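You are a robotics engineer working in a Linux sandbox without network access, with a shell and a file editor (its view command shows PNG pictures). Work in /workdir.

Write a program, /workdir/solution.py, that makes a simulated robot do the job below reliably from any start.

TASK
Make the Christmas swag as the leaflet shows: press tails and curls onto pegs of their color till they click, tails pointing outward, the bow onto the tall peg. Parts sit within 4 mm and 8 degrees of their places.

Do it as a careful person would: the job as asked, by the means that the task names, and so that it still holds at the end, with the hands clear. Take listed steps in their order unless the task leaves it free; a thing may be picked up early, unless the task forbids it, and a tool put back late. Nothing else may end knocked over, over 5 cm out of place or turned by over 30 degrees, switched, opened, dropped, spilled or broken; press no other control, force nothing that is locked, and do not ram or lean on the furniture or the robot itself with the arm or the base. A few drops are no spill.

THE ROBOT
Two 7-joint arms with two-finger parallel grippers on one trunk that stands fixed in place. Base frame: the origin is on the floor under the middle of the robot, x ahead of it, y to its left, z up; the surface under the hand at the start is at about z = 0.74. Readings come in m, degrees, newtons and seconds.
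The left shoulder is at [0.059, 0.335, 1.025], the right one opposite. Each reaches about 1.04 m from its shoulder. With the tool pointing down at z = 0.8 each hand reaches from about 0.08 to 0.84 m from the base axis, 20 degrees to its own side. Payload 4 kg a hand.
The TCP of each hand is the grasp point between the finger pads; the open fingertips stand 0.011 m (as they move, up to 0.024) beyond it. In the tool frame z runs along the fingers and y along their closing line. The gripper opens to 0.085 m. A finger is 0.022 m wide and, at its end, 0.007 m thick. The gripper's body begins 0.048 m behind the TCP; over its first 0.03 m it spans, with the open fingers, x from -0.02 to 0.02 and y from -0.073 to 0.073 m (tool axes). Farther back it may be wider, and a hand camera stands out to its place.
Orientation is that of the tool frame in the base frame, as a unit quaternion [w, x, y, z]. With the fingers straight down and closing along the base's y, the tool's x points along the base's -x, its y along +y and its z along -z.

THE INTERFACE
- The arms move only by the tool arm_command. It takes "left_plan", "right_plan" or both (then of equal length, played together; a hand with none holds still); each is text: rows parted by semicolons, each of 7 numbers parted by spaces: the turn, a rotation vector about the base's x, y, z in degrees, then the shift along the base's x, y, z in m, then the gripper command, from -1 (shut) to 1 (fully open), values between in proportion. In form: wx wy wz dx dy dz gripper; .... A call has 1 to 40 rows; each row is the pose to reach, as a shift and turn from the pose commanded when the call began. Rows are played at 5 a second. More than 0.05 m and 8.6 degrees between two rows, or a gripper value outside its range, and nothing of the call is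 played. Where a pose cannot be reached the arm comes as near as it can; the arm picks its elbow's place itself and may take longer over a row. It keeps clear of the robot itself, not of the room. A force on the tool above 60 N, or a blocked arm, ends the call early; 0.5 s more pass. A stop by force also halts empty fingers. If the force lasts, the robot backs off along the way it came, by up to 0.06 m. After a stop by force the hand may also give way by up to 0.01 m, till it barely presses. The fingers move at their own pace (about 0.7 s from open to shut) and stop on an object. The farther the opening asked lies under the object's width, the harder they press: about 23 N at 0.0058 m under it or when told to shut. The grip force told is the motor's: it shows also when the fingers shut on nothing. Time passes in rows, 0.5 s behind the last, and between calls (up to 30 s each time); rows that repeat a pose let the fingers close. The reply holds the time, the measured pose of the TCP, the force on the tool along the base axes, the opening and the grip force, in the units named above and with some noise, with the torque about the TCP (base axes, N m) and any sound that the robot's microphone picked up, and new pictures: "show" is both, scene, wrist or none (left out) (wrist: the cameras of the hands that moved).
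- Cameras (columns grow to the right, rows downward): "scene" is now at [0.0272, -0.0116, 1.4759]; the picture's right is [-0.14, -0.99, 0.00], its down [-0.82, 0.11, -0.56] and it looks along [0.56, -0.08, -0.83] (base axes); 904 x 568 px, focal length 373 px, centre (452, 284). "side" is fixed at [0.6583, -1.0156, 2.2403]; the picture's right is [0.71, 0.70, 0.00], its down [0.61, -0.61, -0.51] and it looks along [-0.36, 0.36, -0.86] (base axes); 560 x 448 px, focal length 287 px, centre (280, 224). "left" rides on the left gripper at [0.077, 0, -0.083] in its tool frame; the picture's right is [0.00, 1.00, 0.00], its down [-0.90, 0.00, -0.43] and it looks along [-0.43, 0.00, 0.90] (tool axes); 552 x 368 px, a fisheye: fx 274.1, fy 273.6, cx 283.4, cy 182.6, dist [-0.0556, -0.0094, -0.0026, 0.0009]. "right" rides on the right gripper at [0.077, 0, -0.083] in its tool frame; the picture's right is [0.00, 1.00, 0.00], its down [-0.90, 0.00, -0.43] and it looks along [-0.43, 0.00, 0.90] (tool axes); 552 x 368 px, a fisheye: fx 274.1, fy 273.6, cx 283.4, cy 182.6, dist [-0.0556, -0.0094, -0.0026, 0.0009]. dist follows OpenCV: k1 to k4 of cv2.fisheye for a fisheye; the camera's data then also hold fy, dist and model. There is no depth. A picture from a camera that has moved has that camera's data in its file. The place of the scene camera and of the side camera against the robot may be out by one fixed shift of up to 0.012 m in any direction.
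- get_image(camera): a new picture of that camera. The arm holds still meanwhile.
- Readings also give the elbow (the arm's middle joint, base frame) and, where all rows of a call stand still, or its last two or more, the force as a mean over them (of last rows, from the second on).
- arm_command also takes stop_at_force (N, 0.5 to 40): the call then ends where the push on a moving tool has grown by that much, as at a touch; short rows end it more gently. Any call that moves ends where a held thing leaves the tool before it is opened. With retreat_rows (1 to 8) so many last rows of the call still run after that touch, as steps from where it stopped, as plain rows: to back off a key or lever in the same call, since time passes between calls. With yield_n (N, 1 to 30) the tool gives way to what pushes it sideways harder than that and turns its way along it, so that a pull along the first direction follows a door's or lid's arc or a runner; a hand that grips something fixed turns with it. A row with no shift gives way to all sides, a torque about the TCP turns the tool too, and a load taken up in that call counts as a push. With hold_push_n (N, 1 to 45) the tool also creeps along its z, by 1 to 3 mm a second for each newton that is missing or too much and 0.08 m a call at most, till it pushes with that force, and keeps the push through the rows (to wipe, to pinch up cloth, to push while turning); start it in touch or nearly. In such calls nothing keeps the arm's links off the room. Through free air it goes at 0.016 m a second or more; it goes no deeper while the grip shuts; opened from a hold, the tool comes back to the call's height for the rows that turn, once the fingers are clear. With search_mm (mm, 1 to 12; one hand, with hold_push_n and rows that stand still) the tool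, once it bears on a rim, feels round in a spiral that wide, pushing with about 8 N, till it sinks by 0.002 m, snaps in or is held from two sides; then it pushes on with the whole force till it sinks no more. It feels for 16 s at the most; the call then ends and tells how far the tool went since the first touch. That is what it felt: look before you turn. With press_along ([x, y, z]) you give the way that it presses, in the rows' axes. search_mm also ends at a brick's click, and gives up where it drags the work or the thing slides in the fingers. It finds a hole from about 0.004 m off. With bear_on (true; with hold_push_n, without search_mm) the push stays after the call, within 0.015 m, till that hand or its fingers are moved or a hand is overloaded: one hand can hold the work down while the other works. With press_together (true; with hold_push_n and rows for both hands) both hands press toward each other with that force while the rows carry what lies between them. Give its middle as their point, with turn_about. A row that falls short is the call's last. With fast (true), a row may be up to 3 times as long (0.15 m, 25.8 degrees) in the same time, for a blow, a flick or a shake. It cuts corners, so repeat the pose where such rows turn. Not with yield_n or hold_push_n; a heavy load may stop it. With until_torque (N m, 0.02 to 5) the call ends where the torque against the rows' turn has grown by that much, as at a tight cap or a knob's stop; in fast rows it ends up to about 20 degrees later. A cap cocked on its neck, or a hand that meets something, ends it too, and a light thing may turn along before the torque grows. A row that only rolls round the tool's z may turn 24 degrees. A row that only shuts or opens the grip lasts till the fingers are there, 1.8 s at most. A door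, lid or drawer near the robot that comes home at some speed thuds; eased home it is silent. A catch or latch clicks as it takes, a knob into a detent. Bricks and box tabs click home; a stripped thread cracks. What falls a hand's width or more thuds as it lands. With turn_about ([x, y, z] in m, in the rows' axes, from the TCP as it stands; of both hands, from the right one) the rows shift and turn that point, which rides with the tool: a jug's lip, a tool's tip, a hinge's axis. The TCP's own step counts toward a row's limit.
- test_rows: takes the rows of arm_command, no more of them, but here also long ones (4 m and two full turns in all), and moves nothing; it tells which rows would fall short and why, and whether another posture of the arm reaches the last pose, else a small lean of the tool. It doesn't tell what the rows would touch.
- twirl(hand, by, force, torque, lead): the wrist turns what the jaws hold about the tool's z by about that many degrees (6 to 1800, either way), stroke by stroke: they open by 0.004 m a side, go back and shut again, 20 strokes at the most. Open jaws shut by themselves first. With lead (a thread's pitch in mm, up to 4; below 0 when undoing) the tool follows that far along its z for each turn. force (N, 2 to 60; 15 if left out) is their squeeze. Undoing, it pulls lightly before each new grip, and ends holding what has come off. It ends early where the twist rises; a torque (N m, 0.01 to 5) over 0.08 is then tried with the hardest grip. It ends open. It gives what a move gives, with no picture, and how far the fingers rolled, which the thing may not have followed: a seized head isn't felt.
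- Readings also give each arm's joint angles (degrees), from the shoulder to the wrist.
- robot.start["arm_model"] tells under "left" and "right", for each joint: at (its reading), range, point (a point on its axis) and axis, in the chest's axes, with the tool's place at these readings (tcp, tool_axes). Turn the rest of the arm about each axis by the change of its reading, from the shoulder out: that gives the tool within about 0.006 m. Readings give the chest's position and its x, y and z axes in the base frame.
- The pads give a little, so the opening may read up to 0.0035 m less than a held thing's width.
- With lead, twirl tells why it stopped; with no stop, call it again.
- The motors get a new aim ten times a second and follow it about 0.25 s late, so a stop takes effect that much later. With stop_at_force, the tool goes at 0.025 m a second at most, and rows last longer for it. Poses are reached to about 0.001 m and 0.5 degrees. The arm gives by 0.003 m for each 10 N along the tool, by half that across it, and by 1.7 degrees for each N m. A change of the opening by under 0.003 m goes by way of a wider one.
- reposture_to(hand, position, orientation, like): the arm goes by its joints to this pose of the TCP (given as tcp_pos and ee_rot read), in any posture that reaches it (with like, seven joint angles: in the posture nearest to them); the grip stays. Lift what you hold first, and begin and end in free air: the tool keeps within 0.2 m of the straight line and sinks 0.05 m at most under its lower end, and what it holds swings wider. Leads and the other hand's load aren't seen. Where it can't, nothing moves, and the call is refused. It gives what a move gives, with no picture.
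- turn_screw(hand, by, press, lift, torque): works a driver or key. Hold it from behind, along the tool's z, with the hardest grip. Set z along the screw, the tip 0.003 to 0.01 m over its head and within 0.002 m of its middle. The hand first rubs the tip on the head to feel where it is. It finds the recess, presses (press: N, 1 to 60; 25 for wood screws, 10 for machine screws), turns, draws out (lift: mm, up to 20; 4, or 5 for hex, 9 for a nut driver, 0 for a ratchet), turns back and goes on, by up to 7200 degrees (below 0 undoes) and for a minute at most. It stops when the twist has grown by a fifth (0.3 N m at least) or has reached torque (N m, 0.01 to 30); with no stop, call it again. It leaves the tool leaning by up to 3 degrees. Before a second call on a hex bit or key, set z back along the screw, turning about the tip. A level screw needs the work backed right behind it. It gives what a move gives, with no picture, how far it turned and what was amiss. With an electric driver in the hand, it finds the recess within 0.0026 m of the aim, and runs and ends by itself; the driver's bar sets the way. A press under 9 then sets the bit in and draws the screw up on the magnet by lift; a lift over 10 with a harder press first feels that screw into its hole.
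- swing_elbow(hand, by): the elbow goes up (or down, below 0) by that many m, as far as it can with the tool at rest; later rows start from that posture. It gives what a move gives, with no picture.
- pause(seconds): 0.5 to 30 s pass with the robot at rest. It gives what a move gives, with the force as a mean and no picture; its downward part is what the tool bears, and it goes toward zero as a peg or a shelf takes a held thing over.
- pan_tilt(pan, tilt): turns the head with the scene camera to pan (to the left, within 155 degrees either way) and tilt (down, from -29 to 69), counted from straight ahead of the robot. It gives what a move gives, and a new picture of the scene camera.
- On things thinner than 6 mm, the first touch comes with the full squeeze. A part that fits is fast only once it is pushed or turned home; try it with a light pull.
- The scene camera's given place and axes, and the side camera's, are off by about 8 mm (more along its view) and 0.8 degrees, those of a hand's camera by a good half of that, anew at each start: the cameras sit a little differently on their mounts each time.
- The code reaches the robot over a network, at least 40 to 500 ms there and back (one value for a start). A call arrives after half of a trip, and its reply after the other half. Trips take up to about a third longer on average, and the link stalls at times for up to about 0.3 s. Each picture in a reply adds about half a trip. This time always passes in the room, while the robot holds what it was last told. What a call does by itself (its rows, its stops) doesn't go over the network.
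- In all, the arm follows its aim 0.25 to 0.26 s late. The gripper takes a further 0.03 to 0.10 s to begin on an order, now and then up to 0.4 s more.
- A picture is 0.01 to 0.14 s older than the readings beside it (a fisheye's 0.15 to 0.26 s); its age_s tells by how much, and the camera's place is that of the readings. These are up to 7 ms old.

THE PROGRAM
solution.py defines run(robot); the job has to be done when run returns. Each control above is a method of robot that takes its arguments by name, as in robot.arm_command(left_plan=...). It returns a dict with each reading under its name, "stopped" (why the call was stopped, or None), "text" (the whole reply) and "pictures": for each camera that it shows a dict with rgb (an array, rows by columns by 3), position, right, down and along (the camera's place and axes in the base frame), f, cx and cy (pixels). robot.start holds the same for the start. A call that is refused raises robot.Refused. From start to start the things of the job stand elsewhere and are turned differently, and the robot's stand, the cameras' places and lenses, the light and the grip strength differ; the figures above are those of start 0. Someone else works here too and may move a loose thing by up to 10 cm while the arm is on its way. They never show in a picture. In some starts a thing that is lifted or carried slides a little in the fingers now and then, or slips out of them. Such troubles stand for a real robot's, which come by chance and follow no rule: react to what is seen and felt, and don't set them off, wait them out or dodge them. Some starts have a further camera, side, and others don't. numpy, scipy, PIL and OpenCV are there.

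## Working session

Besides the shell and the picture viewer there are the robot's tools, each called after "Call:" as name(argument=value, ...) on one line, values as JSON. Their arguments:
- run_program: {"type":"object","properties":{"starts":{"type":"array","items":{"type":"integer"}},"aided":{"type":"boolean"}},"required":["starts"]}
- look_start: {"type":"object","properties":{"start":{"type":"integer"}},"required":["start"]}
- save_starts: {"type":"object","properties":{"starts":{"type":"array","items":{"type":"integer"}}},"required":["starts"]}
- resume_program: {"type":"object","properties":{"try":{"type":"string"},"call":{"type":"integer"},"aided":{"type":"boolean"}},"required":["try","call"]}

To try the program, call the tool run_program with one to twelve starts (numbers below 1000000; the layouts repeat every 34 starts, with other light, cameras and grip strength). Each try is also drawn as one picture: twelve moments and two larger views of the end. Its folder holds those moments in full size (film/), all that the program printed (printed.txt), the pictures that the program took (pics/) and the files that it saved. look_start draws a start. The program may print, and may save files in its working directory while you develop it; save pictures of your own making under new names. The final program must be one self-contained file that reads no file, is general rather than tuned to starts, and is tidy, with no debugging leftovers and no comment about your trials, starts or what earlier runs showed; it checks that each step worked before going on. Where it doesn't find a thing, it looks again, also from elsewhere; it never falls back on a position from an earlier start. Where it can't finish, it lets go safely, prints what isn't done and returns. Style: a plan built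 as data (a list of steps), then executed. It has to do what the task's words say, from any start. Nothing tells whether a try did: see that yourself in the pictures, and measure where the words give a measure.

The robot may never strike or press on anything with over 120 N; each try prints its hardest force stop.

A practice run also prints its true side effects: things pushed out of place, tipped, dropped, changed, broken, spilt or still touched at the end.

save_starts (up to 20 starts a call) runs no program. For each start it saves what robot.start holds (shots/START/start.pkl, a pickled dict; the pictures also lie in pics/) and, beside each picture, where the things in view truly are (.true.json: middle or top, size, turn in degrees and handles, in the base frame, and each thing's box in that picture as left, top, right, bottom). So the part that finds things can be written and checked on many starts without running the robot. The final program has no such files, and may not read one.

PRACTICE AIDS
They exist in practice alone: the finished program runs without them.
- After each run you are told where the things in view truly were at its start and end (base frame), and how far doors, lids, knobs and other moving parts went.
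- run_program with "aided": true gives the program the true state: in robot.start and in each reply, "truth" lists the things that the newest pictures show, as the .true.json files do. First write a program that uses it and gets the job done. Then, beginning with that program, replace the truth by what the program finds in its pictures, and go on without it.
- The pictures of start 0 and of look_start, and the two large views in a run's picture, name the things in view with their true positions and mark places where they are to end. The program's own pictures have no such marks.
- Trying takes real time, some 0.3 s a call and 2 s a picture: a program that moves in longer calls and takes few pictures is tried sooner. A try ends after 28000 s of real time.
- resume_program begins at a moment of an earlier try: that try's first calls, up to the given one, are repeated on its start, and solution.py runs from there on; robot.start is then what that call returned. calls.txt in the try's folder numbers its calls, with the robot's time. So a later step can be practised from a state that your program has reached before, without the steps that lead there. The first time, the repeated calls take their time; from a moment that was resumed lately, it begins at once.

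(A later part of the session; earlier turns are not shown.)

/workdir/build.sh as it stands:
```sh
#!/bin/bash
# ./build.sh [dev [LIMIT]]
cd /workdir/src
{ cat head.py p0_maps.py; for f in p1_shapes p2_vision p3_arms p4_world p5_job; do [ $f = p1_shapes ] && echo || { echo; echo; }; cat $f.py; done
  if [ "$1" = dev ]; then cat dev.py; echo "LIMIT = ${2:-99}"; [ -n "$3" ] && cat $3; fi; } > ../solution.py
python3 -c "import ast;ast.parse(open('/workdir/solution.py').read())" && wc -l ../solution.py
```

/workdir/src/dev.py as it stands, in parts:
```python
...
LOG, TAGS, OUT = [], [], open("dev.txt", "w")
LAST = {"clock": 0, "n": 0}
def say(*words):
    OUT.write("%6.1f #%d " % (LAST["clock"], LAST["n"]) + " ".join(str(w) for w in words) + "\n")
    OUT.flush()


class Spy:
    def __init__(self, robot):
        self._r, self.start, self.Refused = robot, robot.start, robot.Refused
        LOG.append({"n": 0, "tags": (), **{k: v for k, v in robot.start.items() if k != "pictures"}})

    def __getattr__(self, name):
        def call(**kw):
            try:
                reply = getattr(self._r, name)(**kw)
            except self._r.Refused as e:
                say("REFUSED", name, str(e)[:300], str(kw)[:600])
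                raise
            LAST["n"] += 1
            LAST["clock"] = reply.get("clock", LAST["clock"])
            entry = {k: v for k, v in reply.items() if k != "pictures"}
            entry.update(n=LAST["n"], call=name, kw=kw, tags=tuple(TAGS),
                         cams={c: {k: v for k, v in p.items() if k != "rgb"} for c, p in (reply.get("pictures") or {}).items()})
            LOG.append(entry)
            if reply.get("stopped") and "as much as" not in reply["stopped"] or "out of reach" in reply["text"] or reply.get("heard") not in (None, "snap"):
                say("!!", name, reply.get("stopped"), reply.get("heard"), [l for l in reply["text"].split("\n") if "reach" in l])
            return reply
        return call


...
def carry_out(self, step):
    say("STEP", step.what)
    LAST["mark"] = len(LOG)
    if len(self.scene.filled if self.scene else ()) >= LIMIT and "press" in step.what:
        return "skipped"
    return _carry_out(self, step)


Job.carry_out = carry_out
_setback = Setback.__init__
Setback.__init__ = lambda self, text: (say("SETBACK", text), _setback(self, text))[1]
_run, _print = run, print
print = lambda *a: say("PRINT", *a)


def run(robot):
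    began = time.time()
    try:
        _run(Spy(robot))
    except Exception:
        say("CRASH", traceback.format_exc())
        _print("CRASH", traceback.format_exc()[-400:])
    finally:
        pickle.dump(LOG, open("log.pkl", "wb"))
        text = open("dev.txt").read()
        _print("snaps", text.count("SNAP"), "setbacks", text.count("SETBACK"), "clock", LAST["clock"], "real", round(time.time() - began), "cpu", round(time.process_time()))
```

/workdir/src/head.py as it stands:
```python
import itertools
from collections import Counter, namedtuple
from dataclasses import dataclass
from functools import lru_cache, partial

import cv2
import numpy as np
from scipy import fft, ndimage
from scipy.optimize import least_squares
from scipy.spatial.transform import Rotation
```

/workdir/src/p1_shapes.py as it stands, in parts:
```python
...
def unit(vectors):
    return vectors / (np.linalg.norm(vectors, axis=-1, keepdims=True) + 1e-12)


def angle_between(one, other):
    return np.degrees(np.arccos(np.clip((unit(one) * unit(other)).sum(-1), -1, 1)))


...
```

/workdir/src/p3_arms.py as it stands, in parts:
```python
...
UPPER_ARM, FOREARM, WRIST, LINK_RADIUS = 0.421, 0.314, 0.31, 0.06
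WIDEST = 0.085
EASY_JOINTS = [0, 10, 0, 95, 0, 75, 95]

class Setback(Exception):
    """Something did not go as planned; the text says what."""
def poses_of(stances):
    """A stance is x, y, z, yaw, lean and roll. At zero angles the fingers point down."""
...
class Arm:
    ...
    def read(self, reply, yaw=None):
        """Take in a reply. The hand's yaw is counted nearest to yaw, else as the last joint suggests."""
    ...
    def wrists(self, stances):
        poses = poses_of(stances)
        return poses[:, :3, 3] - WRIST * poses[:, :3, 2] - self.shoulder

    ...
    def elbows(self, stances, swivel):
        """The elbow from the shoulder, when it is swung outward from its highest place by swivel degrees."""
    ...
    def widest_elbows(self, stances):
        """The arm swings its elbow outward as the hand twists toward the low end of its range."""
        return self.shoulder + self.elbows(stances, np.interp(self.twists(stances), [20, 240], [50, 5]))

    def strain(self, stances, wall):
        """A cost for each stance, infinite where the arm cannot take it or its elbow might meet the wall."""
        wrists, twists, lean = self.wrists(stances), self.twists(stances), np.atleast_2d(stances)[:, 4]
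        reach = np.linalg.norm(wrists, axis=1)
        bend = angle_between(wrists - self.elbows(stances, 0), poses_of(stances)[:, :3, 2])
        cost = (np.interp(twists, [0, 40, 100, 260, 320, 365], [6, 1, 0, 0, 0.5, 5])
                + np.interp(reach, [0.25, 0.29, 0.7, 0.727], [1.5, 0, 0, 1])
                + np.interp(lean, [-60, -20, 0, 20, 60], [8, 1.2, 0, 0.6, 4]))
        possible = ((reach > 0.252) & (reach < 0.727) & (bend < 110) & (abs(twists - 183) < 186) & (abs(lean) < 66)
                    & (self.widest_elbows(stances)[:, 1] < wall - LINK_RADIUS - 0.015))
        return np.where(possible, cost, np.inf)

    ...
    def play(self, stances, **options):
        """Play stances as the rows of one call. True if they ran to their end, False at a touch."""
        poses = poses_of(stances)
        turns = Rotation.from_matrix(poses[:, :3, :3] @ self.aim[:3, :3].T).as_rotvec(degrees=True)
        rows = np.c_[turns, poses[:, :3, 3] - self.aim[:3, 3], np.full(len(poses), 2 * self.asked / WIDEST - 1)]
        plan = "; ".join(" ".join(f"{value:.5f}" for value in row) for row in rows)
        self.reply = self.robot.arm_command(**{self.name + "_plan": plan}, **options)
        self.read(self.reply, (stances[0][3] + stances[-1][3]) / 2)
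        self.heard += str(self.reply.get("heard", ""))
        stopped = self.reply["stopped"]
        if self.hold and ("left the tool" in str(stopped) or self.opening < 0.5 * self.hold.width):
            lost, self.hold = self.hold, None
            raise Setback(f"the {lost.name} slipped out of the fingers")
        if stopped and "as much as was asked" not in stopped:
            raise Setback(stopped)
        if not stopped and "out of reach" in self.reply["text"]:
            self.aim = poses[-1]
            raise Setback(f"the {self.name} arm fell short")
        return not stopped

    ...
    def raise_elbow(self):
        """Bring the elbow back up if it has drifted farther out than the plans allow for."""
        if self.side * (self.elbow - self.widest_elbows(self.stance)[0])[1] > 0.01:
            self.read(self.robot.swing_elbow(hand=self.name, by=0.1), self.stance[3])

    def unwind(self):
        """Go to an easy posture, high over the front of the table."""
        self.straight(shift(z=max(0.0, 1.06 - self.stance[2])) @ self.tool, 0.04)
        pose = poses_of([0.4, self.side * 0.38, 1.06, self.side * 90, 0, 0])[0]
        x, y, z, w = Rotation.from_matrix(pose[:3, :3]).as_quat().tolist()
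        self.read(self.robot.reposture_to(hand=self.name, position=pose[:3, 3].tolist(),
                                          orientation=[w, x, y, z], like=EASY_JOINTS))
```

```bash
cd /workdir; cat src/p4_world.py
```

```text
# ---------------------------------------------------------------- parts and ways to grip them

# A grip is the tool's pose in the part's axes. With a skew, the hand comes from the side by so many
# degrees and the part rights itself between the pads: good enough to fetch it out of a corner.
Grip = namedtuple("Grip", "pose width cost skew", defaults=[0])
Kind = namedtuple("Kind", "bulk middle radius spread turns least grips")


def tail_grips():
    """Across the socket's tube, with the pads just short of the ribbon."""
    return [Grip(shift(0.003, 0, 0.028) @ turn(y=lean) @ shift(-0.011, 0, 0.005 + 0.00026 * max(0, -lean))
                 @ turn(z=yaw) @ DOWN, 0.016, yaw / 360 + max(0, lean) / 40 + abs(skew) / 6, skew)
            for lean in range(-40, 41, 10) for yaw in (0, 180) for skew in (0, 10, -10, 20, -20, 30, -30)]


def curl_grips():
    """Round the top of the rolls, from any side."""
    return [Grip(shift(z=0.072 - 0.00013 * abs(lean)) @ turn(z=yaw) @ turn(y=lean) @ DOWN, 0.052,
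                 abs(wrapped(yaw, 90)) / 150)
            for lean in (-30, -15, 0, 15, 30, 45, 60) for yaw in range(0, 360, 15)]


def bow_grips():
    """By the topmost loop, along it or across it."""
    return [Grip(shift(z=0.083) @ turn(z=yaw) @ turn(y=lean) @ shift(z=0.015 + 0.00015 * abs(lean)) @ DOWN,
                 0.022 if yaw % 180 else 0.030, 0.5 if yaw % 180 else 0.0)
            for lean in range(-20, 41, 10) for yaw in range(0, 360, 90)]


TAIL = Kind(TAIL_BULK, (0.043, 0, 0.02), 0.062, 0.024, (0,), 0.6, tail_grips())
CURL = Kind(CURL_BULK, (0, 0, 0.05), 0.03, 0.014, (0, 90, 180, 270), 0.5, curl_grips())
BOW = Kind(BOW_BULK, (0, 0, 0.05), 0.077, 0.022, (0,), 0.6, bow_grips())
KINDS = {"dotted tail": TAIL, "striped tail": TAIL, "jute curl": CURL, "red curl": CURL, "bow": BOW}


@dataclass(eq=False)
class Part:
    """A loose part; slant and score belong to the picture that gave its pose."""
    name: str
    pose: np.ndarray
    slant: float = 90.0
    score: float = 0.0

    @property
    def kind(self):
        return KINDS[self.name]

    @property
    def middle(self):
        return carry(self.pose, self.kind.middle)

    def overlaps(self, other):
        return np.linalg.norm((self.middle - other.middle)[:2]) < 0.6 * (self.kind.radius + other.kind.radius)


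@dataclass
class Hold:
    """A part in the fingers: its pose in tool axes and how it looked when it was gripped."""
    name: str
    pose: np.ndarray
    width: float
    imprint: Template = None

    @property
    def bulk(self):
        return carry(self.pose, KINDS[self.name].bulk[::7])


@lru_cache(None)
def hand_bulk(opening):
    return np.concatenate([box_points(box, 0.005) for box in hand_boxes(opening)]
                          + [box_points(box, 0.011) for box in WRIST_BOXES])


class Terrain:
    """The height of all that stands on or by the table, widened by each of a few margins."""
    CELL, CORNER, SHAPE = 0.002, np.array([-0.1, -1.1]), np.array([650, 1100])
    MARGINS = np.array([0.002, 0.004, 0.008, 0.014, 0.024])

    def __init__(self, points, table):
        self.heights = np.full(self.SHAPE, TABLE_Z, np.float32)
        np.maximum.at(self.heights, self.cells(points), points[:, 2])
        self.wall = table[1, 1] + WALL_GAP
        back, left = self.cells(table[1] + WALL_GAP - 0.008)
        self.heights[back:], self.heights[:, left:] = 2, 2
        sizes = 2 * np.int32(np.round(self.MARGINS / self.CELL)) + 1
        self.widened = np.dstack([cv2.dilate(self.heights, cv2.getStructuringElement(cv2.MORPH_ELLIPSE, (n, n)))
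                                  for n in sizes])

    def cells(self, points):
        cells = np.int32((points[..., :2] - self.CORNER) / self.CELL).clip(0, self.SHAPE - 1)
        return cells[..., 0], cells[..., 1]

    def room(self, poses, bulk, above=0.004):
        """For each pose, the widest margin that the bulk keeps to all sides while it stays above everything."""
        points = carry_each(poses, bulk)
        clear = (self.widened[self.cells(points)] < points[..., 2:] - above).all(1)
        return (clear * self.MARGINS).max(1)

    def hides(self, eye, points):
        along = points[:, None] + np.linspace(0.03, 0.7, 30)[:, None] * (eye - points)[:, None]
        return (self.heights[self.cells(along)] > along[..., 2] + 0.012).any(1)


# ---------------------------------------------------------------- what is where

class Scene:
    """The table, the leaflet, the frame with its filled pegs and the loose parts, as last seen."""

    def __init__(self, table, leaflet, frame):
        self.table, self.leaflet, self.frame = table, leaflet, frame
        self.filled, self.loose = (), []
        self.finders = [Finder(name, np.eye(4), headings=range(0, 180 if kind is CURL else 360, 10))
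                        for name, kind in KINDS.items()]

    def seat(self, peg):
        return self.frame @ seat_of(peg)

    def seated(self):
        return [Part(PART_FOR[peg.colour], self.seat(peg)) for peg in self.filled]

    def free_pegs(self):
        return [peg for peg in PEGS if peg not in self.filled]

    def terrain(self, *without, idle=None):
        """All obstacles but the given parts and pegs, with the idle hand among them."""
        bulks = [carry(self.leaflet, LEAFLET_BULK), carry(self.frame, FRAME_BULK)]
        bulks += [carry(part.pose, part.kind.bulk) for part in self.loose + self.seated() if part not in without]
        bulks += [carry(self.seat(peg), PIN_BULK) for peg in self.free_pegs() if peg not in without]
        if idle is not None:
            bulks.append(lathe([(0, 0.6), (0.11, 0.6)], 0.0014) + idle.tool[:3, 3])
        return Terrain(np.concatenate(bulks), self.table)

    @staticmethod
    def sighting(name, pose, view, blurs=(0.004, 0.002)):
        pose, score, share = settle(name, pose, [view], blurs)
        part = Part(name, pose, score=score if share > 0.6 else 0.0)
        part.slant = view.slant(part.middle)
        return part

    @staticmethod
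    def in_view(part, view, slant):
        outline = view.project(carry(part.pose, part.kind.bulk[::50]))
        return view.slant(part.middle) < slant and view.seen(outline).mean() > 0.85

    def observe(self, view):
        """Bring the list of loose parts up to date with one picture."""
        checks = {part: self.sighting(part.name, part.pose, view)
                  for part in self.loose if self.in_view(part, view, 38)}
        sure = [seen for seen in checks.values() if seen.score > seen.kind.least + 0.15] + self.seated()
        sightings = list(checks.values())
        for finder in self.finders:
            for pose in finder.candidates(view, view.eye, self.table, 0.3)[:6]:
                guess = Part(finder.name, pose)
                if self.in_view(guess, view, 42) and not any(guess.overlaps(part) for part in sure):
                    sightings.append(self.sighting(finder.name, pose, view))
        taken = self.seated()
        for seen in sorted(sightings, key=lambda part: -part.score):
            if seen.score > seen.kind.least and not any(seen.overlaps(part) for part in taken):
                taken.append(seen)
                self.enter(seen)
        for part, seen in checks.items():
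            if seen.score < part.kind.least - 0.15 and part in self.loose:
                self.loose.remove(part)

    def enter(self, seen):
        """Put a sighting in the place of what was known there, unless that was seen better."""
        rivals = [part for part in self.loose if part.overlaps(seen)]
        if not any(np.linalg.norm(part.middle - seen.middle) < 0.008 and part.slant < seen.slant for part in rivals):
            self.loose = [part for part in self.loose if part not in rivals] + [seen]

    def shortage(self):
        """The names of the parts that are still needed but not known."""
        needed = Counter(PART_FOR[peg.colour] for peg in self.free_pegs())
        return needed - Counter(part.name for part in self.loose)

    def pegs_in(self, view):
        """The free pegs that this view should show, and where it shows them (None if it does not)."""
        terrain, rim = self.terrain(*PEGS), lathe([(0.014, DISC_Z), (0.014, DISC_Z + 0.001)], 0.006)
        places = {}
        for peg in self.free_pegs():
            pose = self.frame @ shift(peg.x, peg.y)
            outline = carry(pose, rim)
            if (view.slant(pose[:3, 3]) < 48 and view.seen(view.project(outline)).all()
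                    and not terrain.hides(view.eye, outline).any()):
                places[peg] = locate_peg(view, peg.colour, pose)
        return places

    def fit_frame(self, places, focus):
        """Move the frame so that its pegs lie where they were seen, those near focus above all."""
        own = np.array([(peg.x, peg.y, 0) for peg in places])
        weights = 1 / (0.0004 + 0.003 * np.linalg.norm(own - (focus.x, focus.y, 0), axis=1, keepdims=True))
        moved = on_table(self.frame)

        def misfit(values):
            return np.r_[((carry(moved(values), own) - list(places.values())) * weights).ravel(), values[2]]

        self.frame = moved(least_squares(misfit, np.zeros(3), loss="soft_l1").x)


# ---------------------------------------------------------------- planning

CARRY_Z = TABLE_Z + 0.115
RELEASE = 0.008
Transfer = namedtuple("Transfer", "cost arm part grip goal")


def load_of(arm):
    """The hand and what it holds, as points in tool axes."""
    hand = hand_bulk(round(max(arm.opening, arm.asked), 3))
    return hand if arm.hold is None else np.concatenate([hand, arm.hold.bulk])


def lifted(stances, load):
    """The stances, raised as far as it takes to bring the load over all parts."""
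    stances = np.array(stances, float, ndmin=2)
    stances[:, 2] += np.maximum(0, CARRY_Z - stances[:, 2] - (poses_of(stances)[:, 2, :3] @ load.T).min(1))
    return stances


def approach(grip):
    """The tool's pose, in the part's axes, in which the fingers close."""
    return shift(z=0.022 + 0.0004 * abs(grip.skew)) @ turn(x=grip.skew) @ shift(z=-0.022) @ grip.pose


def grip_costs(arm, grips, pose, terrain, spread=None):
    """For a part at this pose, the cost and the hand's yaw of each grip: to let go, or with a spread to pick up."""
    poses = pose @ np.array([grip.pose if spread is None else approach(grip) for grip in grips])
    stances = arm.in_range(stances_of(poses))
    costs = np.maximum(arm.strain(stances, terrain.wall), arm.strain(stances + (0, 0, 0.12, 0, 0, 0), terrain.wall))
    costs[abs(stances[:, 5]) > 40] = np.inf
    widths = np.array([grip.width + (spread or RELEASE) for grip in grips])
    for width in set(widths[np.isfinite(costs)]):
        some = np.isfinite(costs) & (widths == width)
        room = terrain.room(poses[some], hand_bulk(width))
        costs[some] += np.where(room > 0, np.interp(room, terrain.MARGINS, [4, 2, 0.8, 0.3, 0]), np.inf)
    return costs, stances[:, 3]


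def best_transfer(arm, part, terrain, goals):
    """The best grip for taking the part to one of the goals, each given with its grip_costs."""
    costs, yaws = grip_costs(arm, part.kind.grips, part.pose, terrain, part.kind.spread)
    costs = costs + [grip.cost for grip in part.kind.grips]
    totals = np.array([costs + there + abs(turned - yaws) / 400 for _, (there, turned) in goals])
    goal, grip = np.unravel_index(totals.argmin(), totals.shape)
    return Transfer(totals.min(), arm, part, part.kind.grips[grip], goals[goal][0])


def free_spots(terrain, table, radius, count):
    """Places on the table with room round them, the roomiest first."""
    free = np.zeros(terrain.SHAPE, bool)
    rows, columns = terrain.cells(table)
    free[rows[0]:rows[1], columns[0]:columns[1]] = True
    room = ndimage.distance_transform_edt(free & (terrain.heights < TABLE_Z + 0.002)) * terrain.CELL
    spots = []
    while len(spots) < count and room.max() > radius + 0.012:
        cell = np.unravel_index(room.argmax(), room.shape)
        spots.append(terrain.CORNER + np.multiply(cell, terrain.CELL))
        cv2.circle(room, (int(cell[1]), int(cell[0])), 35, 0, -1)
    return spots


def find_route(arm, goal, terrain):
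    """Stances that lead from where the arm is to goal, over everything: straight if may be, else by a hub."""
    load = load_of(arm)
    start, end = lifted([arm.stance, goal], load)
    ways = [[start, end]]
    for x, y in grid([0.38, 0.48, 0.58], arm.side * span(-0.1, 0.5, 0.1)):
        first, middle, last = lifted([(x, y, 0.9, yaw, 0, 0) for yaw in np.linspace(start[3], end[3], 3)], load)
        ways += [[start, middle, end], [start, first, last, end]]
    least = min(0.014, *terrain.room(poses_of([start, end]), load, 0.012))
    for route in sorted((lifted(line_through(way), load) for way in ways), key=len):
        if (np.isfinite(arm.strain(route[:-1], terrain.wall)).all()
                and terrain.room(poses_of(route), load, 0.012).min() >= least):
            return line_through([arm.stance, start, *route, goal], 0.049, 8.0)
    raise Setback(f"no free way for the {arm.name} hand")


def find_viewpoint(arm, point, radius, terrain, near, height=0.24, slant=0):
    """A stance like near from which the hand's camera sees a ball of this radius at about this slant."""
    load = load_of(arm)
    offsets = span(-0.15, 0.15, 0.03)
    choices = grid(point[0] + offsets, point[1] + offsets, [TABLE_Z + height],
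                   near[3] + np.array([0, 25, -25, 60, -60, 120, -120, 180]), [near[4], 0, 13, 26, 40], [0])
    choices[:, :3] -= poses_of(choices)[:, :3, :3] @ arm.camera[:3, 3]
    choices = arm.in_range(lifted(choices, load[::5]))
    costs = arm.strain(choices, terrain.wall) / 2 + abs(choices - near)[:, 3:5].sum(1) / 80
    choices, costs = choices[np.isfinite(costs)], costs[np.isfinite(costs)]
    cameras = poses_of(choices) @ arm.camera
    lines = point - cameras[:, :3, 3]
    rays = unit(lines[:, None] @ cameras[:, :3, :3])[:, 0]
    in_front = unit(carry(np.linalg.inv(arm.camera), load[load[:, 2] > -0.05][::4]))
    leeway = np.minimum.reduce([np.degrees(np.arccos((rays @ in_front.T).max(1).clip(-1, 1))),
                                52 - angle_between(rays, np.array([0, 0, 1])),
                                37 - abs(np.degrees(np.arctan2(rays[:, 1], rays[:, 2])))])
    costs += np.maximum(0, np.degrees(radius / np.linalg.norm(lines, axis=1)) + 3 - leeway) / 2
    costs += abs(angle_between(lines, np.array([0, 0, -1])) - slant) / 8
    for index in np.argsort(costs)[:400]:
        if terrain.room(poses_of(choices[index]), load, 0.012)[0] >= 0.014:
            return choices[index]
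    raise Setback(f"no viewpoint for the {arm.name} hand")
```

```bash
cd /workdir; cat src/p5_job.py; cat t3.py mont.py
```

```text
# ---------------------------------------------------------------- the job

# The looks from which a hand's camera is calibrated: place along the frame, twist of the hand, slant.
CALIBRATION_LOOKS = [(0.11, 120, 0), (-0.11, 120, 0), (0, 180, 35), (0, 240, 0), (0, 300, 35)]
# Where a part is tried, in m from where its peg was seen, until it clicks.
PECKS = [(0, 0)] + [(radius * np.cos(angle), radius * np.sin(angle)) for radius, count in ((0.0028, 6), (0.0055, 12))
                    for angle in np.linspace(0, 2 * np.pi, count, endpoint=False)]


class Job:
    def __init__(self, robot):
        self.robot = robot
        self.left, self.right = self.arms = Arm(robot, "left"), Arm(robot, "right")
        self.scene, self.active, self.parked = None, self.left, set()
        self.lost_at = None

    # Moving and looking.

    def other(self, arm):
        return self.right if arm is self.left else self.left

    def terrain(self, arm, *without):
        return self.scene.terrain(*without, idle=self.other(arm))

    def use(self, arm):
        """Give one arm the room over the table; the other one waits at its own side."""
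        idle = self.other(arm)
        if idle not in self.parked:
            y = min(0.58, self.scene.table[1, 1] - 0.15) if idle is self.left else -0.58
            yaw = idle.side * 225
            idle.follow(find_route(idle, idle.in_range([0.32, y, 0.96, yaw, 0, 0])[0], self.terrain(idle)))
        self.active, self.parked = arm, {idle}

    def travel(self, arm, stance):
        self.use(arm)
        if arm is self.left:
            arm.raise_elbow()
        arm.follow(find_route(arm, arm.in_range(stance)[0], self.terrain(arm)))

    def picture(self, arm):
        view = arm.picture()
        if arm.hold:
            view.hidden.append(arm.hold.bulk)
        return view.mounted(arm.mount, self.scene.table)

    def look_at(self, arm, point, radius, near=None, **options):
        self.use(arm)
        near = arm.stance if near is None else near
        self.travel(arm, find_viewpoint(arm, np.array(point), radius, self.terrain(arm), near, **options))
        return self.picture(arm)

    def twisted(self, arm, point, twist):
        """The upright stance over a point with the hand twisted by so much."""
        stance = np.array([*point[:2], CARRY_Z, 0, 0, 0])
        stance[3] = arm.side * (twist - arm.twists(stance)[0])
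        return stance

    # Getting to know the scene.

    def unwind(self, arm):
        arm.fingers(WIDEST)
        arm.unwind()

    def find_scene(self):
        for pan in (0, 15, -15):
            view = View(self.robot.pan_tilt(pan=pan, tilt=55)["pictures"]["scene"])
            view.mounted(np.eye(4), np.array([[0.3, -0.5], [0.8, 0.5]]))
            table = find_table([view], (0.05, 0.45), (-0.95, -0.45))
            view.mounted(np.eye(4), table)
            (leaflet, leaflet_score), (frame, frame_score) = find_leaflet(view, table), find_frame(view, (), table)
            if min(leaflet_score, frame_score) > 0.5:
                self.scene = Scene(table, leaflet, frame)
                return
        raise Setback("the frame and the leaflet are not to be seen")

    def calibrate(self, arm):
        """Find how the hand's camera sits on its mount, from the pegs as several looks show them."""
        scene, views = self.scene, []
        for along, twist, slant in CALIBRATION_LOOKS:
            point = carry(scene.frame, (along, 0, DISC_Z))
            views.append(self.look_at(arm, point, 0.07, self.twisted(arm, point, twist), slant=slant))
        for first in (True, False):
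            sights = []
            for view in views:
                if first:
                    scene.frame = settle((), scene.frame, [view], (0.008, 0.004))[0]
                sights += [(view, (peg.x, peg.y, DISC_Z), view.project(place + (0, 0, DISC_Z)))
                           for peg, place in scene.pegs_in(view).items() if place is not None and peg.colour != "tall"]
            if len(sights) < 20:
                raise Setback("too few pegs in sight")
            arm.mount, scene.frame, error = fit_mount(sights, scene.frame)
            for view in views:
                view.mounted(arm.mount, scene.table)
        if error > 0.7:
            raise Setback("the looks at the frame disagree")

    def measure_table(self):
        """Place the table's edges and the leaflet exactly, with the right hand's camera."""
        scene, (front, right) = self.scene, self.scene.table[0]
        view = self.look_at(self.right, (front + 0.1, right + 0.12, TABLE_Z), 0.12, height=0.36)
        scene.table = find_table([view], (front - 0.04, front + 0.04), (right - 0.06, right + 0.06))
        scene.observe(view)

    def take_stock(self):
        """Look over the table, first where something was lost, until all parts still needed are known."""
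        scene = self.scene
        for columns, height in ((6, 0.34), (7, 0.27)):
            points = list(grid(np.linspace(*scene.table[:, 0] + (0.13, -0.13), 3),
                               np.linspace(*scene.table[:, 1] + (0.12, -0.12), columns), [TABLE_Z]))
            start = self.active.tool[:3, 3]
            if self.lost_at is not None:
                start, self.lost_at = np.append(self.lost_at[:2], TABLE_Z), None
                points.append(start)
            while points and scene.shortage():
                point = points.pop(np.argmin([np.linalg.norm((p - start)[:2]) + 0.3 * (p[1] * self.active.side < -0.1)
                                              for p in points]))
                arm = self.active if point[1] * self.active.side > -0.1 else self.other(self.active)
                scene.observe(self.look_at(arm, point, 0.12, self.twisted(arm, point, 190), height=height))
                start = point

    def sight_peg(self, arm, peg, near):
        """Look at a free peg and bring the frame's pose up to date; seek the frame if it has been moved."""
        scene = self.scene
        for _ in range(3):
            view = self.look_at(arm, carry(scene.frame, (peg.x, peg.y, DISC_Z)), 0.018, near)
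            if self.check_frame(view, peg).get(peg) is not None:
                return view
            view = self.look_at(arm, carry(scene.frame, (0, 0, 0)), 0.15, height=0.42)
            frame, score = find_frame(view, scene.filled, scene.table)
            if score > 0.45:
                scene.frame = frame
        raise Setback(f"the {peg.colour} peg is not to be seen")

    def check_frame(self, view, focus):
        """Follow the frame by the pegs in view. Returns those seen: none if it is not where it was."""
        places = self.scene.pegs_in(view)
        seen = {peg: place for peg, place in places.items() if place is not None}
        if len(seen) <= 0.5 * len(places):
            return {}
        self.scene.fit_frame(seen, focus)
        return seen

    # Choosing what to do.

    def seats(self, arm, kind, peg):
        """The poses in which a part may sit on the peg, each with its grip_costs."""
        terrain, seats = self.scene.terrain(peg), []
        for angle in kind.turns:
            pose = self.scene.seat(peg) @ turn(z=angle)
            costs, yaws = grip_costs(arm, kind.grips, pose, terrain)
            seats.append((pose, (np.where([grip.skew for grip in kind.grips], np.inf, costs), yaws)))
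        return seats

    def choose(self, parts, peg):
        """The best transfer of one of the parts: to the peg, or else to a free spot on the way there."""
        kind = parts[0].kind
        seats = {arm: self.seats(arm, kind, peg) for arm in self.arms}
        terrains = {part: self.scene.terrain(part) for part in parts}
        direct = min((best_transfer(arm, part, terrains[part], seats[arm]) for part in parts for arm in self.arms),
                     key=lambda transfer: transfer.cost + 0.5 * (transfer.arm is not self.active))
        choice = direct.cost if tilt(direct.part.pose) < 20 else np.inf, direct, True
        for part in parts:
            terrain = terrains[part]
            for spot in free_spots(terrain, self.scene.table, kind.radius, 16):
                if choice[0] < 8 or not choice[2] and choice[0] < 11:
                    break
                for angle in range(0, 180 if kind is CURL else 360, 45):
                    pose = shift(*spot, TABLE_Z) @ turn(z=angle) @ shift(-kind.middle[0])
                    onward = min(best_transfer(arm, Part(part.name, pose), terrain, seats[arm]).cost
                                 for arm in self.arms)
                    for arm in self.arms if onward + 4 < choice[0] else ():
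                        first = best_transfer(arm, part, terrain, [(pose, grip_costs(arm, kind.grips, pose, terrain))])
                        if first.cost + onward + 4 < choice[0]:
                            choice = first.cost + onward + 4, first, False
        if not np.isfinite(choice[0]):
            raise Setback(f"no way to bring a {parts[0].name} to its peg")
        return choice[1:]

    # Handling a part.

    def examine(self, transfer):
        """Look at the part from straight above. Returns it as now seen."""
        scene, arm, part = self.scene, transfer.arm, transfer.part
        near = arm.in_range(stances_of(part.pose @ transfer.grip.pose))[0]
        part.slant = 90.0
        view = self.look_at(arm, part.middle, part.kind.radius, near, height=max(0.24, 4 * part.kind.radius))
        scene.observe(view)
        there = [seen for seen in scene.loose if seen.name == part.name and seen.overlaps(part) and seen is not part]
        if not there:
            if part in scene.loose:
                scene.loose.remove(part)
            self.lost_at = part.middle
            raise Setback(f"the {part.name} is no longer where it was")
        part = there[0]
        if part.kind is CURL and tilt(part.pose) < 20:
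            turns = [part.pose @ turn(z=angle) for angle in range(0, 180, 15)]
            part.pose = max(turns, key=lambda pose: Template(part.name, pose, view, 0.003).scores(pose[None])[0][0])
        part.pose = settle(part.name, part.pose, [view], (0.002, 0.0012))[0]
        return part

    def pick_up(self, transfer):
        scene, arm, part, grip = self.scene, transfer.arm, transfer.part, transfer.grip
        self.use(arm)
        arm.asked = grip.width + part.kind.spread
        goal = part.pose @ approach(grip)
        self.travel(arm, lifted(stances_of(goal), hand_bulk(arm.asked)))
        seen = scene.sighting(part.name, part.pose, self.picture(arm), (0.002,))
        if seen.score < part.kind.least - 0.15 or np.linalg.norm(seen.middle - part.middle) > 0.005:
            raise Setback(f"the {part.name} has been moved")
        arm.straight(shift(z=0.035) @ goal)
        if not arm.straight(goal, 0.005, touch=6):
            raise Setback(f"the fingers met something by the {part.name}")
        arm.fingers(0)
        if abs(arm.opening - grip.width) > 0.004 + abs(grip.skew) / 3000:
            raise Setback(f"the fingers did not close on the {part.name} as they should")
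        view = self.picture(arm)
        scene.loose.remove(part)
        arm.hold = Hold(part.name, np.linalg.inv(view.tool) @ part.pose, arm.opening)
        if grip.skew:
            arm.hold.pose = np.linalg.inv(grip.pose)
        else:
            self.learn_hold(arm.hold, view)
        arm.straight(shift(z=0.02) @ arm.tool, 0.01)

    def learn_hold(self, hold, view):
        pose = view.tool @ hold.pose
        if KINDS[hold.name] is not CURL:
            pose = settle(hold.name, pose, [view], (0.002, 0.0009))[0]
        hold.pose = np.linalg.inv(view.tool) @ pose
        hold.pose[1, 3] = 0

    def check_hold(self, arm, view):
        pass

    def let_go(self, arm):
        hold, arm.hold = arm.hold, None
        arm.fingers(hold.width + RELEASE)
        arm.straight(shift(z=0.035) @ arm.tool, 0.01)

    def set_down(self, arm, goal):
        hold = arm.hold
        self.travel(arm, lifted(stances_of(goal @ np.linalg.inv(hold.pose)), load_of(arm)))
        self.check_hold(arm, self.picture(arm))
        goal = goal @ np.linalg.inv(hold.pose)
        arm.straight(shift(z=0.02) @ goal)
        arm.straight(shift(z=-0.008) @ goal, 0.002, touch=2.5)
        part = Part(hold.name, arm.tool @ hold.pose)
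        part.pose = shift(*part.pose[:2, 3], TABLE_Z) @ turn(z=heading(part.pose))
        self.scene.loose.append(part)
        self.let_go(arm)

    def press_on(self, arm, peg, seat):
        """Press the held part onto the peg, feeling round for the pin, until it clicks."""
        scene, hold = self.scene, arm.hold
        place = np.linalg.inv(scene.frame) @ seat

        def goal():
            return scene.frame @ place @ np.linalg.inv(hold.pose)

        self.check_hold(arm, self.sight_peg(arm, peg, arm.in_range(stances_of(goal()))[0]))
        self.travel(arm, lifted(stances_of(goal()), load_of(arm)))
        arm.straight(shift(z=PIN_LENGTH + 0.03) @ goal(), 0.015)
        view = self.picture(arm)
        self.check_frame(view, peg)
        self.check_hold(arm, view)
        arm.heard = ""
        for dx, dy in PECKS:
            aim = shift(dx, dy) @ goal()
            arm.straight(shift(z=PIN_LENGTH + 0.005) @ aim, 0.005, touch=6)
            arm.straight(shift(z=-0.005) @ aim, 0.0015, touch=5)
            if "snap" not in arm.heard and arm.tool[2, 3] < aim[2, 3] + 0.6 * PIN_LENGTH:
                arm.straight(shift(z=-0.008) @ arm.tool, 0.0015, touch=15)
            if "snap" in arm.heard:
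                scene.filled += (peg,)
                self.let_go(arm)
                return
            arm.straight(shift(z=aim[2, 3] + PIN_LENGTH + 0.005 - arm.tool[2, 3]) @ arm.tool, 0.005)
        raise Setback(f"the {hold.name} did not click")

    def mount(self, peg):
        name = PART_FOR[peg.colour]
        for _ in range(4):
            if self.scene.shortage()[name] or self.lost_at is not None:
                self.take_stock()
            parts = [part for part in self.scene.loose if part.name == name]
            if not parts:
                raise Setback(f"no {name} is to be found")
            part = self.examine(self.choose(parts, peg)[0])
            transfer, direct = self.choose([part], peg)
            self.pick_up(transfer)
            if direct:
                self.press_on(transfer.arm, peg, transfer.goal)
                self.rise(transfer.arm)
                self.picture(transfer.arm)
                return
            self.set_down(transfer.arm, transfer.goal)
        raise Setback(f"the {name} does not come to a place from which it can be mounted")

    def rise(self, arm):
        arm.follow(line_through([arm.stance, *lifted(arm.stance, load_of(arm))], 0.02))

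    def regroup(self):
        """After a setback: put down what is held, and get the hand out from between the parts."""
        arm = self.active
        if self.scene is None:
            return
        if arm.hold is None and arm.asked == 0:
            self.lost_at = arm.tool[:3, 3]
            arm.fingers(arm.opening + 0.012)
        self.rise(arm)
        if arm.hold:
            kind, terrain = KINDS[arm.hold.name], self.scene.terrain()
            held = [Grip(np.linalg.inv(arm.hold.pose), arm.hold.width, 0)]
            poses = [shift(*spot, TABLE_Z) @ turn(z=angle) @ shift(-kind.middle[0])
                     for spot in free_spots(terrain, self.scene.table, kind.radius, 16) for angle in range(0, 360, 45)]
            self.set_down(arm, min(poses, key=lambda pose: grip_costs(arm, held, pose, terrain)[0][0]
                                   + 3 * apart(pose, arm.tool)))

    def withdraw(self):
        self.use(self.other(self.active))

    def carry_out(self, step):
        """Try a step until it works, a few times at most. Returns what was wrong in the end, or None."""
        trouble = None
        for _ in range(step.tries):
            try:
                if trouble:
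                    self.regroup()
                step.action(*step.arguments)
                return None
            except (Setback, self.robot.Refused) as setback:
                trouble = str(setback)
                print(f"{step.what}: {trouble}")
        return trouble


Step = namedtuple("Step", "what action arguments tries vital")


def plan_for(job):
    """The steps of the job; the parts go on in the leaflet's order."""
    return [
        *[Step(f"raise the {arm.name} hand", job.unwind, (arm,), 2, True) for arm in job.arms],
        Step("find the table, the leaflet and the frame", job.find_scene, (), 2, True),
        *[Step(f"calibrate the {arm.name} camera", job.calibrate, (arm,), 3, True) for arm in job.arms],
        Step("measure the table", job.measure_table, (), 2, False),
        Step("find the parts", job.take_stock, (), 3, False),
        *[Step(f"press a {PART_FOR[peg.colour]} onto the {peg.colour} peg at {peg.x:+.3f}, {peg.y:+.3f}",
               job.mount, (peg,), 6, False) for peg in PEGS],
        Step("clear the hands", job.withdraw, (), 2, False),
    ]


def run(robot):
    job = Job(robot)
    undone = []
    for step in plan_for(job):
        trouble = job.carry_out(step)
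        if trouble:
            undone.append(f"{step.what} ({trouble})")
            if step.vital:
                break
    print("Not done: " + "; ".join(undone) if undone else "All parts clicked onto their pegs.")
import time,pickle,sys,os
for f in('head','p0_maps','p1_shapes','p2_vision','p3_arms','p4_world','p5_job'):
    if os.path.exists(f'src/{f}.py'): exec(compile(open(f'src/{f}.py').read(),f'src/{f}.py','exec'))
from mont import *
np.set_printoptions(suppress=True,precision=4,linewidth=160)
C=pickle.load(open('cal8.pkl','rb'));Q=pickle.load(open('cal10.pkl','rb'));C[1,'left'],C[1,'right']=Q['left'],Q['right']
TAB=np.array([[0.18,-0.71],[0.88,0.68]])
def mk(p,s=1,tab=None):
    h=p[1];d=p[3];q=d[h+'_ee_rot'];T=shift(*d[h+'_tcp_pos']);T[:3,:3]=Rotation.from_quat([*q[1:],q[0]]).as_matrix()
    m=C[s,h];v=View(p[2]);v.tool=T;v.hidden=[box_points(b,0.01) for b in hand_boxes(d[h+'_grip_width'])]
    return v.mounted(shift(*m[:3])@turn(*np.degrees(m[3:6])),TAB if tab is None else tab)
NAMES={'dotted':'dotted tail','striped':'striped tail','jute':'jute curl','red':'red curl','bow':'bow'}
def truepose(t):
    T=shift(*t['centre'][:2],t['foot_top_z'][0])@turn(z=t['yaw'])
    return T@shift(-0.0425) if 'tails' in t['name'] else T@shift(0.013,0,0.001) if 'frame' in t['name'] else T
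def show(v,items,box=None):
    im=np.clip(v.rgb*200,0,255).astype(np.uint8);syn=np.full_like(im,200)
    for look,T in items:
        P=carry(T,look[:,:3]);o=np.argsort(-np.linalg.norm(P-v.eye,axis=1));uv=np.round(v.project(P[o])).astype(int)
        ok=(uv>=0).all(1)&(uv<im.shape[1::-1]).all(1);syn[uv[ok,1],uv[ok,0]]=np.clip(look[o][ok,3:]*200,0,255)
    e=cv2.morphologyEx(v.clear,cv2.MORPH_GRADIENT,np.ones((2,2)))>0;im[e]=(0,255,255)
    return im[...,::-1],syn[...,::-1]
import sys,cv2,numpy as np,pickle
def mont(ims,cols,scale=1,out='v/a.png',labels=None):
    h=max(i.shape[0] for i in ims); w=max(i.shape[1] for i in ims)
    T=[]
    for k,i in enumerate(ims):
        t=np.zeros((h,w,3),np.uint8); t[:i.shape[0],:i.shape[1]]=i
        t=cv2.resize(t,None,fx=scale,fy=scale,interpolation=cv2.INTER_CUBIC if scale>=1 else cv2.INTER_AREA)
        if labels: cv2.putText(t,str(labels[k]),(3,14),0,0.5,(0,255,255),1)
        T.append(t)
    while len(T)%cols: T.append(T[0]*0)
    cv2.imwrite(out,np.vstack([np.hstack(T[i:i+cols]) for i in range(0,len(T),cols)]))
def pics(run):
    L=pickle.load(open(run+'/log.pkl','rb'))
    last={}
    for i,d in enumerate(L):
        last.update({k:v for k,v in d.items() if k!='pictures'}); L[i]={**last,**d}
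    return [(d['tag'],c,p,d) for d in L for c,p in (d.get('pictures') or {}).items()]
```

```bash
cd /workdir; cat > jl.py <<'EOF'
import pickle,sys,numpy as np
np.set_printoptions(suppress=True,precision=3,linewidth=200)
L=pickle.load(open(sys.argv[1]+'/log.pkl','rb'))
a,b=int(sys.argv[2]),int(sys.argv[3])
for e in L:
    if a<=e['n']<=b and 'kw' in e:
        kw=e['kw'];h='left' if 'left_plan' in kw or kw.get('hand')=='left' else 'right'
        if len(sys.argv)>4 and h!=sys.argv[4]: continue
        if h+'_tcp_pos' not in e: continue
        rows=kw.get(h+'_plan','').split(';')
        if kw.get('show') and len(sys.argv)>4: continue
        print(e['n'],'%.0f'%e['clock'],h[0],'/'.join(e['tags'][-2:]),len(rows),e[h+'_tcp_pos'],np.round(e[h+'_joint angles']).astype(int),np.round(e[h+'_elbow'],2),'F',e[h+'_contact_force'],'w%.4f'%e[h+'_grip_width'],(e['stopped'] or '')[:30],e.get('heard') or '')
EOF
python3 jl.py runs/011_start22 0 52 right; python3 - <<'EOF'
import pickle
L=pickle.load(open('/workdir/runs/011_start22/log.pkl','rb'))
e=[x for x in L if x['n']==50][0]
print(e['kw']);print(e['text'][:1500])
print(L[-2]['right_tcp_pos'],L[-2]['right_ee_rot'])
EOF
```

```text
4 10 r  4 [0.4453, -0.1149, 1.0653] [ 10  20 -28  80  10  82 142] [ 0.2  -0.31  1.42] F [-0.5, -0.6, -0.6] w0.0852  
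5 11 r  1 [0.4453, -0.1149, 1.0654] [ 10  20 -28  80  10  82 142] [ 0.2  -0.31  1.42] F [0.0, -0.1, 0.2] w0.0852  
6 14 r  1 [0.4, -0.3807, 1.0601] [-10   5  -2  98   0  77  99] [ 0.1  -0.34  1.44] F [-0.5, 0.4, -0.2] w0.0852  
7 15 r find_scene 1 [0.4003, -0.3804, 1.06] [-10   5  -2  98   0  77  99] [ 0.1  -0.34  1.44] F [0.5, -0.1, -0.1] w0.0852  
8 28 r look_at/use 20 [0.3239, -0.5697, 0.9643] [-20  13  27 110  -7  60  12] [ 0.15 -0.37  1.44] F [-0.1, -0.4, 0.3] w0.0852  
9 29 r look_at/use 2 [0.3199, -0.5797, 0.9614] [-20  13  29 110  -7  59   7] [ 0.15 -0.37  1.43] F [0.1, 0.2, 0.4] w0.0852  
21 67 r look_at/travel 20 [0.4225, 0.0151, 0.8988] [ 26  31 -20  96   5  46  38] [ 0.26 -0.24  1.39] F [0.1, -0.2, -0.1] w0.0852  
22 69 r look_at/travel 6 [0.4504, 0.1687, 0.8835] [ 34  52 -27  63  10  63  63] [ 0.34 -0.15  1.29] F [-0.2, 0.4, 0.2] w0.0852  
24 73 r look_at/travel 8 [0.4523, -0.0545, 0.8814] [  8  34 -28  98   4  46  67] [ 0.29 -0.31  1.37] F [-0.4, -0.8, 0.2] w0.0852  
26 77 r look_at/travel 10 [0.3247, 0.2026, 0.8979] [68 46 10 65 -8 70 -8] [ 0.18 -0.05  1.32] F [0.4, 0.0, 0.1] w0.0852  
28 82 r look_at/travel 11 [0.3752, 0.1223, 0.8823] [ 81  41  33  86 -11  53 -60] [ 0.11 -0.05  1.34] F [0.7, 0.4, -1.6] w0.0852  
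30 86 r look_at/travel 11 [0.4674, 0.0355, 0.8983] [ 64  44  41  78 -29  69 -90] [ 0.2  -0.07  1.33] F [0.1, 0.2, 1.1] w0.0852  
32 98 r look_at/travel 15 [0.2965, -0.4336, 1.0033] [ 64 -23  53 126  34  70 -95] [-0.   -0.48  1.41] F [-1.1, -0.7, 0.3] w0.0852  
34 105 r look_at/travel 7 [0.3127, -0.4531, 0.9815] [ 72 -35  59 130  44  68 -70] [-0.   -0.56  1.37] F [0.2, -0.6, -0.2] w0.0852  
36 110 r look_at/travel 8 [0.5261, -0.4631, 0.9799] [116 -42  97  99  54  71 -56] [ 0.19 -0.58  1.34] F [-0.1, -0.1, 0.4] w0.0852  
38 116 r look_at/travel 8 [0.7456, -0.468, 0.984] [148 -60 110  46  63  87 -33] [ 0.38 -0.51  1.24] F [0.5, 0.3, -0.5] w0.0852  
40 122 r look_at/travel 8 [0.7419, -0.255, 0.9842] [164 -60 108  50  63  86 -36] [ 0.41 -0.42  1.24] F [0.5, 0.2, 0.1] w0.0852  
42 130 r look_at/travel 8 [0.5186, -0.2536, 0.9788] [138 -42  94 103  55  71 -60] [ 0.27 -0.5   1.34] F [-0.4, -0.4, 0.2] w0.0852  
44 137 r look_at/travel 8 [0.2983, -0.2648, 0.9861] [106 -36  49 133  40  70 -71] [ 0.14 -0.56  1.37] F [0.1, 0.5, 0.1] w0.0852  
46 143 r look_at/travel 8 [0.312, -0.0625, 0.9821] [156 -26  86 118  39  58 -52] [ 0.23 -0.39  1.41] F [-0.4, -0.3, -0.4] w0.0852  
48 149 r look_at/travel 8 [0.5268, -0.0507, 0.9792] [172 -42 110  88  49  69 -47] [ 0.33 -0.36  1.34] F [0.2, 1.4, 0.1] w0.0852  
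50 155 r look_at/travel 7 [0.6371, -0.0416, 0.983] [175 -64  90  64  73  90 -31] [ 0.43 -0.35  1.22] F [-1.0, 0.1, -0.1] w0.0852  
{'right_plan': '-0.00000 -0.00000 0.00000 0.00000 0.00000 0.00000 1.00000; -0.00669 -0.03469 3.36298 0.03917 0.00334 0.00063 1.00000; -0.01134 -0.06977 6.72596 0.07835 0.00669 0.00125 1.00000; -0.01394 -0.10519 10.08892 0.11752 0.01003 0.00188 1.00000; -0.01447 -0.14088 13.45187 0.15669 0.01337 0.00251 1.00000; -0.01292 -0.17678 16.81480 0.19586 0.01672 0.00313 1.00000; -0.01292 -0.17678 16.81480 0.19586 0.01672 0.00313 1.00000'}
clock: 155.4
left_tcp_pos: [0.3223, 0.5782, 0.959]
left_ee_rot: [0.0, 0.924, 0.383, 0.001]
left_contact_force: [0.1, -0.2, -0.6]
left_ft_torque: [-0.01, 0.0, 0.01]
left_grip_width: 0.0854
left_gripper_force: 0.0
left_joint angles: [-4.6, 16.0, 49.2, 110.4, -14.1, 59.7, 14.8]
left_elbow: [0.1789, 0.346, 1.4267]
right_tcp_pos: [0.6371, -0.0416, 0.983]
right_ee_rot: [-0.031, 0.96, 0.256, 0.11]
right_contact_force: [-1.0, 0.1, -0.1]
right_ft_torque: [0.01, 0.0, 0.0]
right_grip_width: 0.0852
right_gripper_force: 0.1
right_joint angles: [175.3, -63.6, 90.1, 64.0, 72.6, 89.9, -31.2]
right_elbow: [0.432, -0.3479, 1.2188]
right hand out of reach, approached as far as the arm can: row 4 (row 4: joint 1 at its end (1 is at the shoulder); short by 0.009 m and 1.0 degrees)
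right joints allow a turn about the tool's z of: [140.0, -200.0]
chest position: [-0.0002, -0.0001, 1.0248]
chest axes: [[1.0, 0.0, 0.0], [0.0, 1.0, 0.0], [0.0, 0.0, 1.0]]
head pan, tilt: [-0.1, 55.0]
[0.5265, -0.0509, 0.9794] [-0.021, 0.978, 0.179, 0.11]
```

```bash
cd /workdir; python3 - <<'EOF'
import re
p='src/p3_arms.py';s=open(p).read()
s=s.replace("""        bend = angle_between(wrists - self.elbows(stances, 0), poses_of(stances)[:, :3, 2])
""","""        elbows = self.elbows(stances, 0)
        bend = angle_between(wrists - elbows, poses_of(stances)[:, :3, 2])
        ahead = (elbows[:, :2] * unit(wrists[:, :2])).sum(1)
""")
s=s.replace("""        possible = ((reach > 0.252) & (reach < 0.727) & (bend < 110) & (abs(twists - 183) < 186) & (abs(lean) < 66)
                    & (self.widest_elbows(stances)[:, 1] < wall - LINK_RADIUS - 0.015))
""","""        possible = ((reach > 0.252) & (reach < 0.727) & (bend < 110) & (ahead > 0.05) & (abs(twists - 183) < 186)
                    & (abs(lean) < 66) & (self.widest_elbows(stances)[:, 1] < wall - LINK_RADIUS - 0.015))
""")
s=s.replace("""                + np.interp(lean, [-60, -20, 0, 20, 60], [8, 1.2, 0, 0.6, 4]))
""","""                + np.interp(ahead, [0.05, 0.11], [1.5, 0])
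                + np.interp(lean, [-60, -20, 0, 20, 60], [8, 1.2, 0, 0.6, 4]))
""")
s=s.replace('''        """A cost for each stance, infinite where the arm cannot take it or its elbow might meet the wall."""
''','''        """A cost for each stance, infinite where the arm cannot take it or its elbow might meet the wall.

        The elbow has to stay ahead of the shoulder: an upper arm that passes the upright winds up the shoulder.
        """
''')
s=s.replace('''        if not stopped and "out of reach" in self.reply["text"]:
            self.aim = poses[-1]
''','''        short = re.search(r"out of reach\\D*(\\d+)", self.reply["text"])
        if short and not stopped:
            self.aim = poses[min(int(short[1]), len(poses)) - 1]
''')
s=s.replace("pose = poses_of([0.4, self.side * 0.38, 1.06, self.side * 90, 0, 0])[0]","pose = poses_of([0.48, self.side * 0.34, 1.06, self.side * 90, 0, 0])[0]")
s=s.replace("EASY_JOINTS = [0, 10, 0, 95, 0, 75, 95]","EASY_JOINTS = [0, 16, 0, 85, 0, 79, 90]")
open(p,'w').write(s)
p='src/head.py';s=open(p).read()
s=s.replace("import itertools\n","import re\n")
open(p,'w').write(s)
p='src/p5_job.py';s=open(p).read()
s=s.replace("[0.32, y, 0.96, yaw, 0, 0]","[0.36, y, 0.94, yaw, 0, 0]")
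s=s.replace("""        if arm is self.left:
            arm.raise_elbow()
""","""        arm.raise_elbow()
""")
open(p,'w').write(s)
p='src/p3_arms.py';s=open(p).read()
s=s.replace("""        if self.side * (self.elbow - self.widest_elbows(self.stance)[0])[1] > 0.01:
""","""        if self.side * (self.elbow - self.widest_elbows(self.stance)[0])[1] > 0.02 or abs(self.joints[2]) > 60:
""")
open(p,'w').write(s)
p='src/dev.py';s=open(p).read()
s=s.replace("""                say("REFUSED", name, str(e)[:300], str(kw)[:600])
                raise
""","""                say("REFUSED", name, str(e)[:200], str(kw)[:200])
                LAST["refused"] = LAST.get("refused", 0) + 1
                if LAST["refused"] > 3:
                    raise Stop()
                raise
""")
s=s.replace("class Spy:","class Stop(Exception):\n    pass\n\n\nclass Spy:")
s=s.replace("""        return "skipped"
""","""        raise Stop()
""")
s=s.replace("""    except Exception:
        say("CRASH\"""","""    except Stop:
        say("STOPPED")
    except Exception:
        say("CRASH\"""")
s=s.replace("""_setback = Setback.__init__
Setback.__init__ = lambda self, text: (say("SETBACK", text), _setback(self, text))[1]
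""","""_setback = Setback.__init__


def setback(self, text):
    say("SETBACK", text)
    LAST["setbacks"] = LAST.get("setbacks", 0) + 1
    if LAST["setbacks"] > 25:
        raise Stop()
    _setback(self, text)


Setback.__init__ = setback
""")
s=s.replace("""            if reply.get("stopped") and""","""            if name in ("swing_elbow", "reposture_to"):
                say("  ", name, kw["hand"], LOG[-2][kw["hand"] + "_joint angles"], reply[kw["hand"] + "_joint angles"])
            if reply.get("stopped") and""")
open(p,'w').write(s)
EOF
grep -n itertools src/*.py; cat t11.py
```

```text
# offline feasibility of the planner on all layouts (true poses)
from t3 import *
import json
S=pickle.load(open('scenes2.pkl','rb'))
class R: pass
for s in map(int,sys.argv[1:]) if sys.argv[1:] else range(34):
    r=R();r.start=pickle.load(open(f'shots/{s}/start.pkl','rb'));job=Job(r)
    job.scene=sc=Scene.__new__(Scene);sc.table,sc.leaflet,sc.frame,ls=S[s];sc.leaflet=sc.leaflet if ls>0.44 else shift(sc.table[1,0]-0.2,sc.table[:,1].mean()+0.04,TABLE_Z);sc.filled=();sc.loose=[]
    for f in os.listdir(f'shots/{s}/pics'):
        if f.endswith('true.json'):
            T=json.load(open(f'shots/{s}/pics/'+f));T=T if isinstance(T,list) else T['things']
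            for t in T:
                if 'frame' in t['name']: sc.frame=truepose(t);sc.frame[2,3]=TABLE_Z;continue
                q=Part([NAMES[k] for k in NAMES if k in t['name']][0],truepose(t));q.pose[2,3]=TABLE_Z
                if not any(apart(q.pose,o.pose)<0.01 for o in sc.loose): sc.loose.append(q)
    sc.loose.append(Part('bow',shift(sc.table[1,0]-0.1,sc.table[0,1]+0.3,TABLE_Z)@turn(z=s*47)))
    if any(sc.loose[-1].overlaps(o) for o in sc.loose[:-1]): sc.loose=[o for o in sc.loose[:-1] if not o.overlaps(sc.loose[-1])]+sc.loose[-1:]
    out=[];t0=time.time()
    for peg in PEGS[:12]:
        for it in range(3):
            parts=[p for p in sc.loose if p.name==PART_FOR[peg.colour]]
            if not parts: out.append('-');break
            try: tr,direct=job.choose(parts,peg)
            except Setback as e: out.append('FAIL');break
            st=stances_of(tr.goal@tr.grip.pose)[0]
            out.append('%s%.0f%s%s'%(tr.arm.name[0],tr.cost,'(%d)'%round(st[4]) if abs(st[4])>1 else '','' if direct else 'S%d>'%tr.grip.skew));job.active=tr.arm
            if direct: sc.loose.remove(tr.part);break
            tr.part.pose=tr.goal
        sc.filled+=(peg,)
    print(s,' '.join(out),round(time.time()-t0),flush=True)
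```

```bash
cd /workdir; ./build.sh dev 99; (timeout 1500 python3 t11.py > v/feas.txt 2>&1 &)
```

```text
1712 ../solution.py
```

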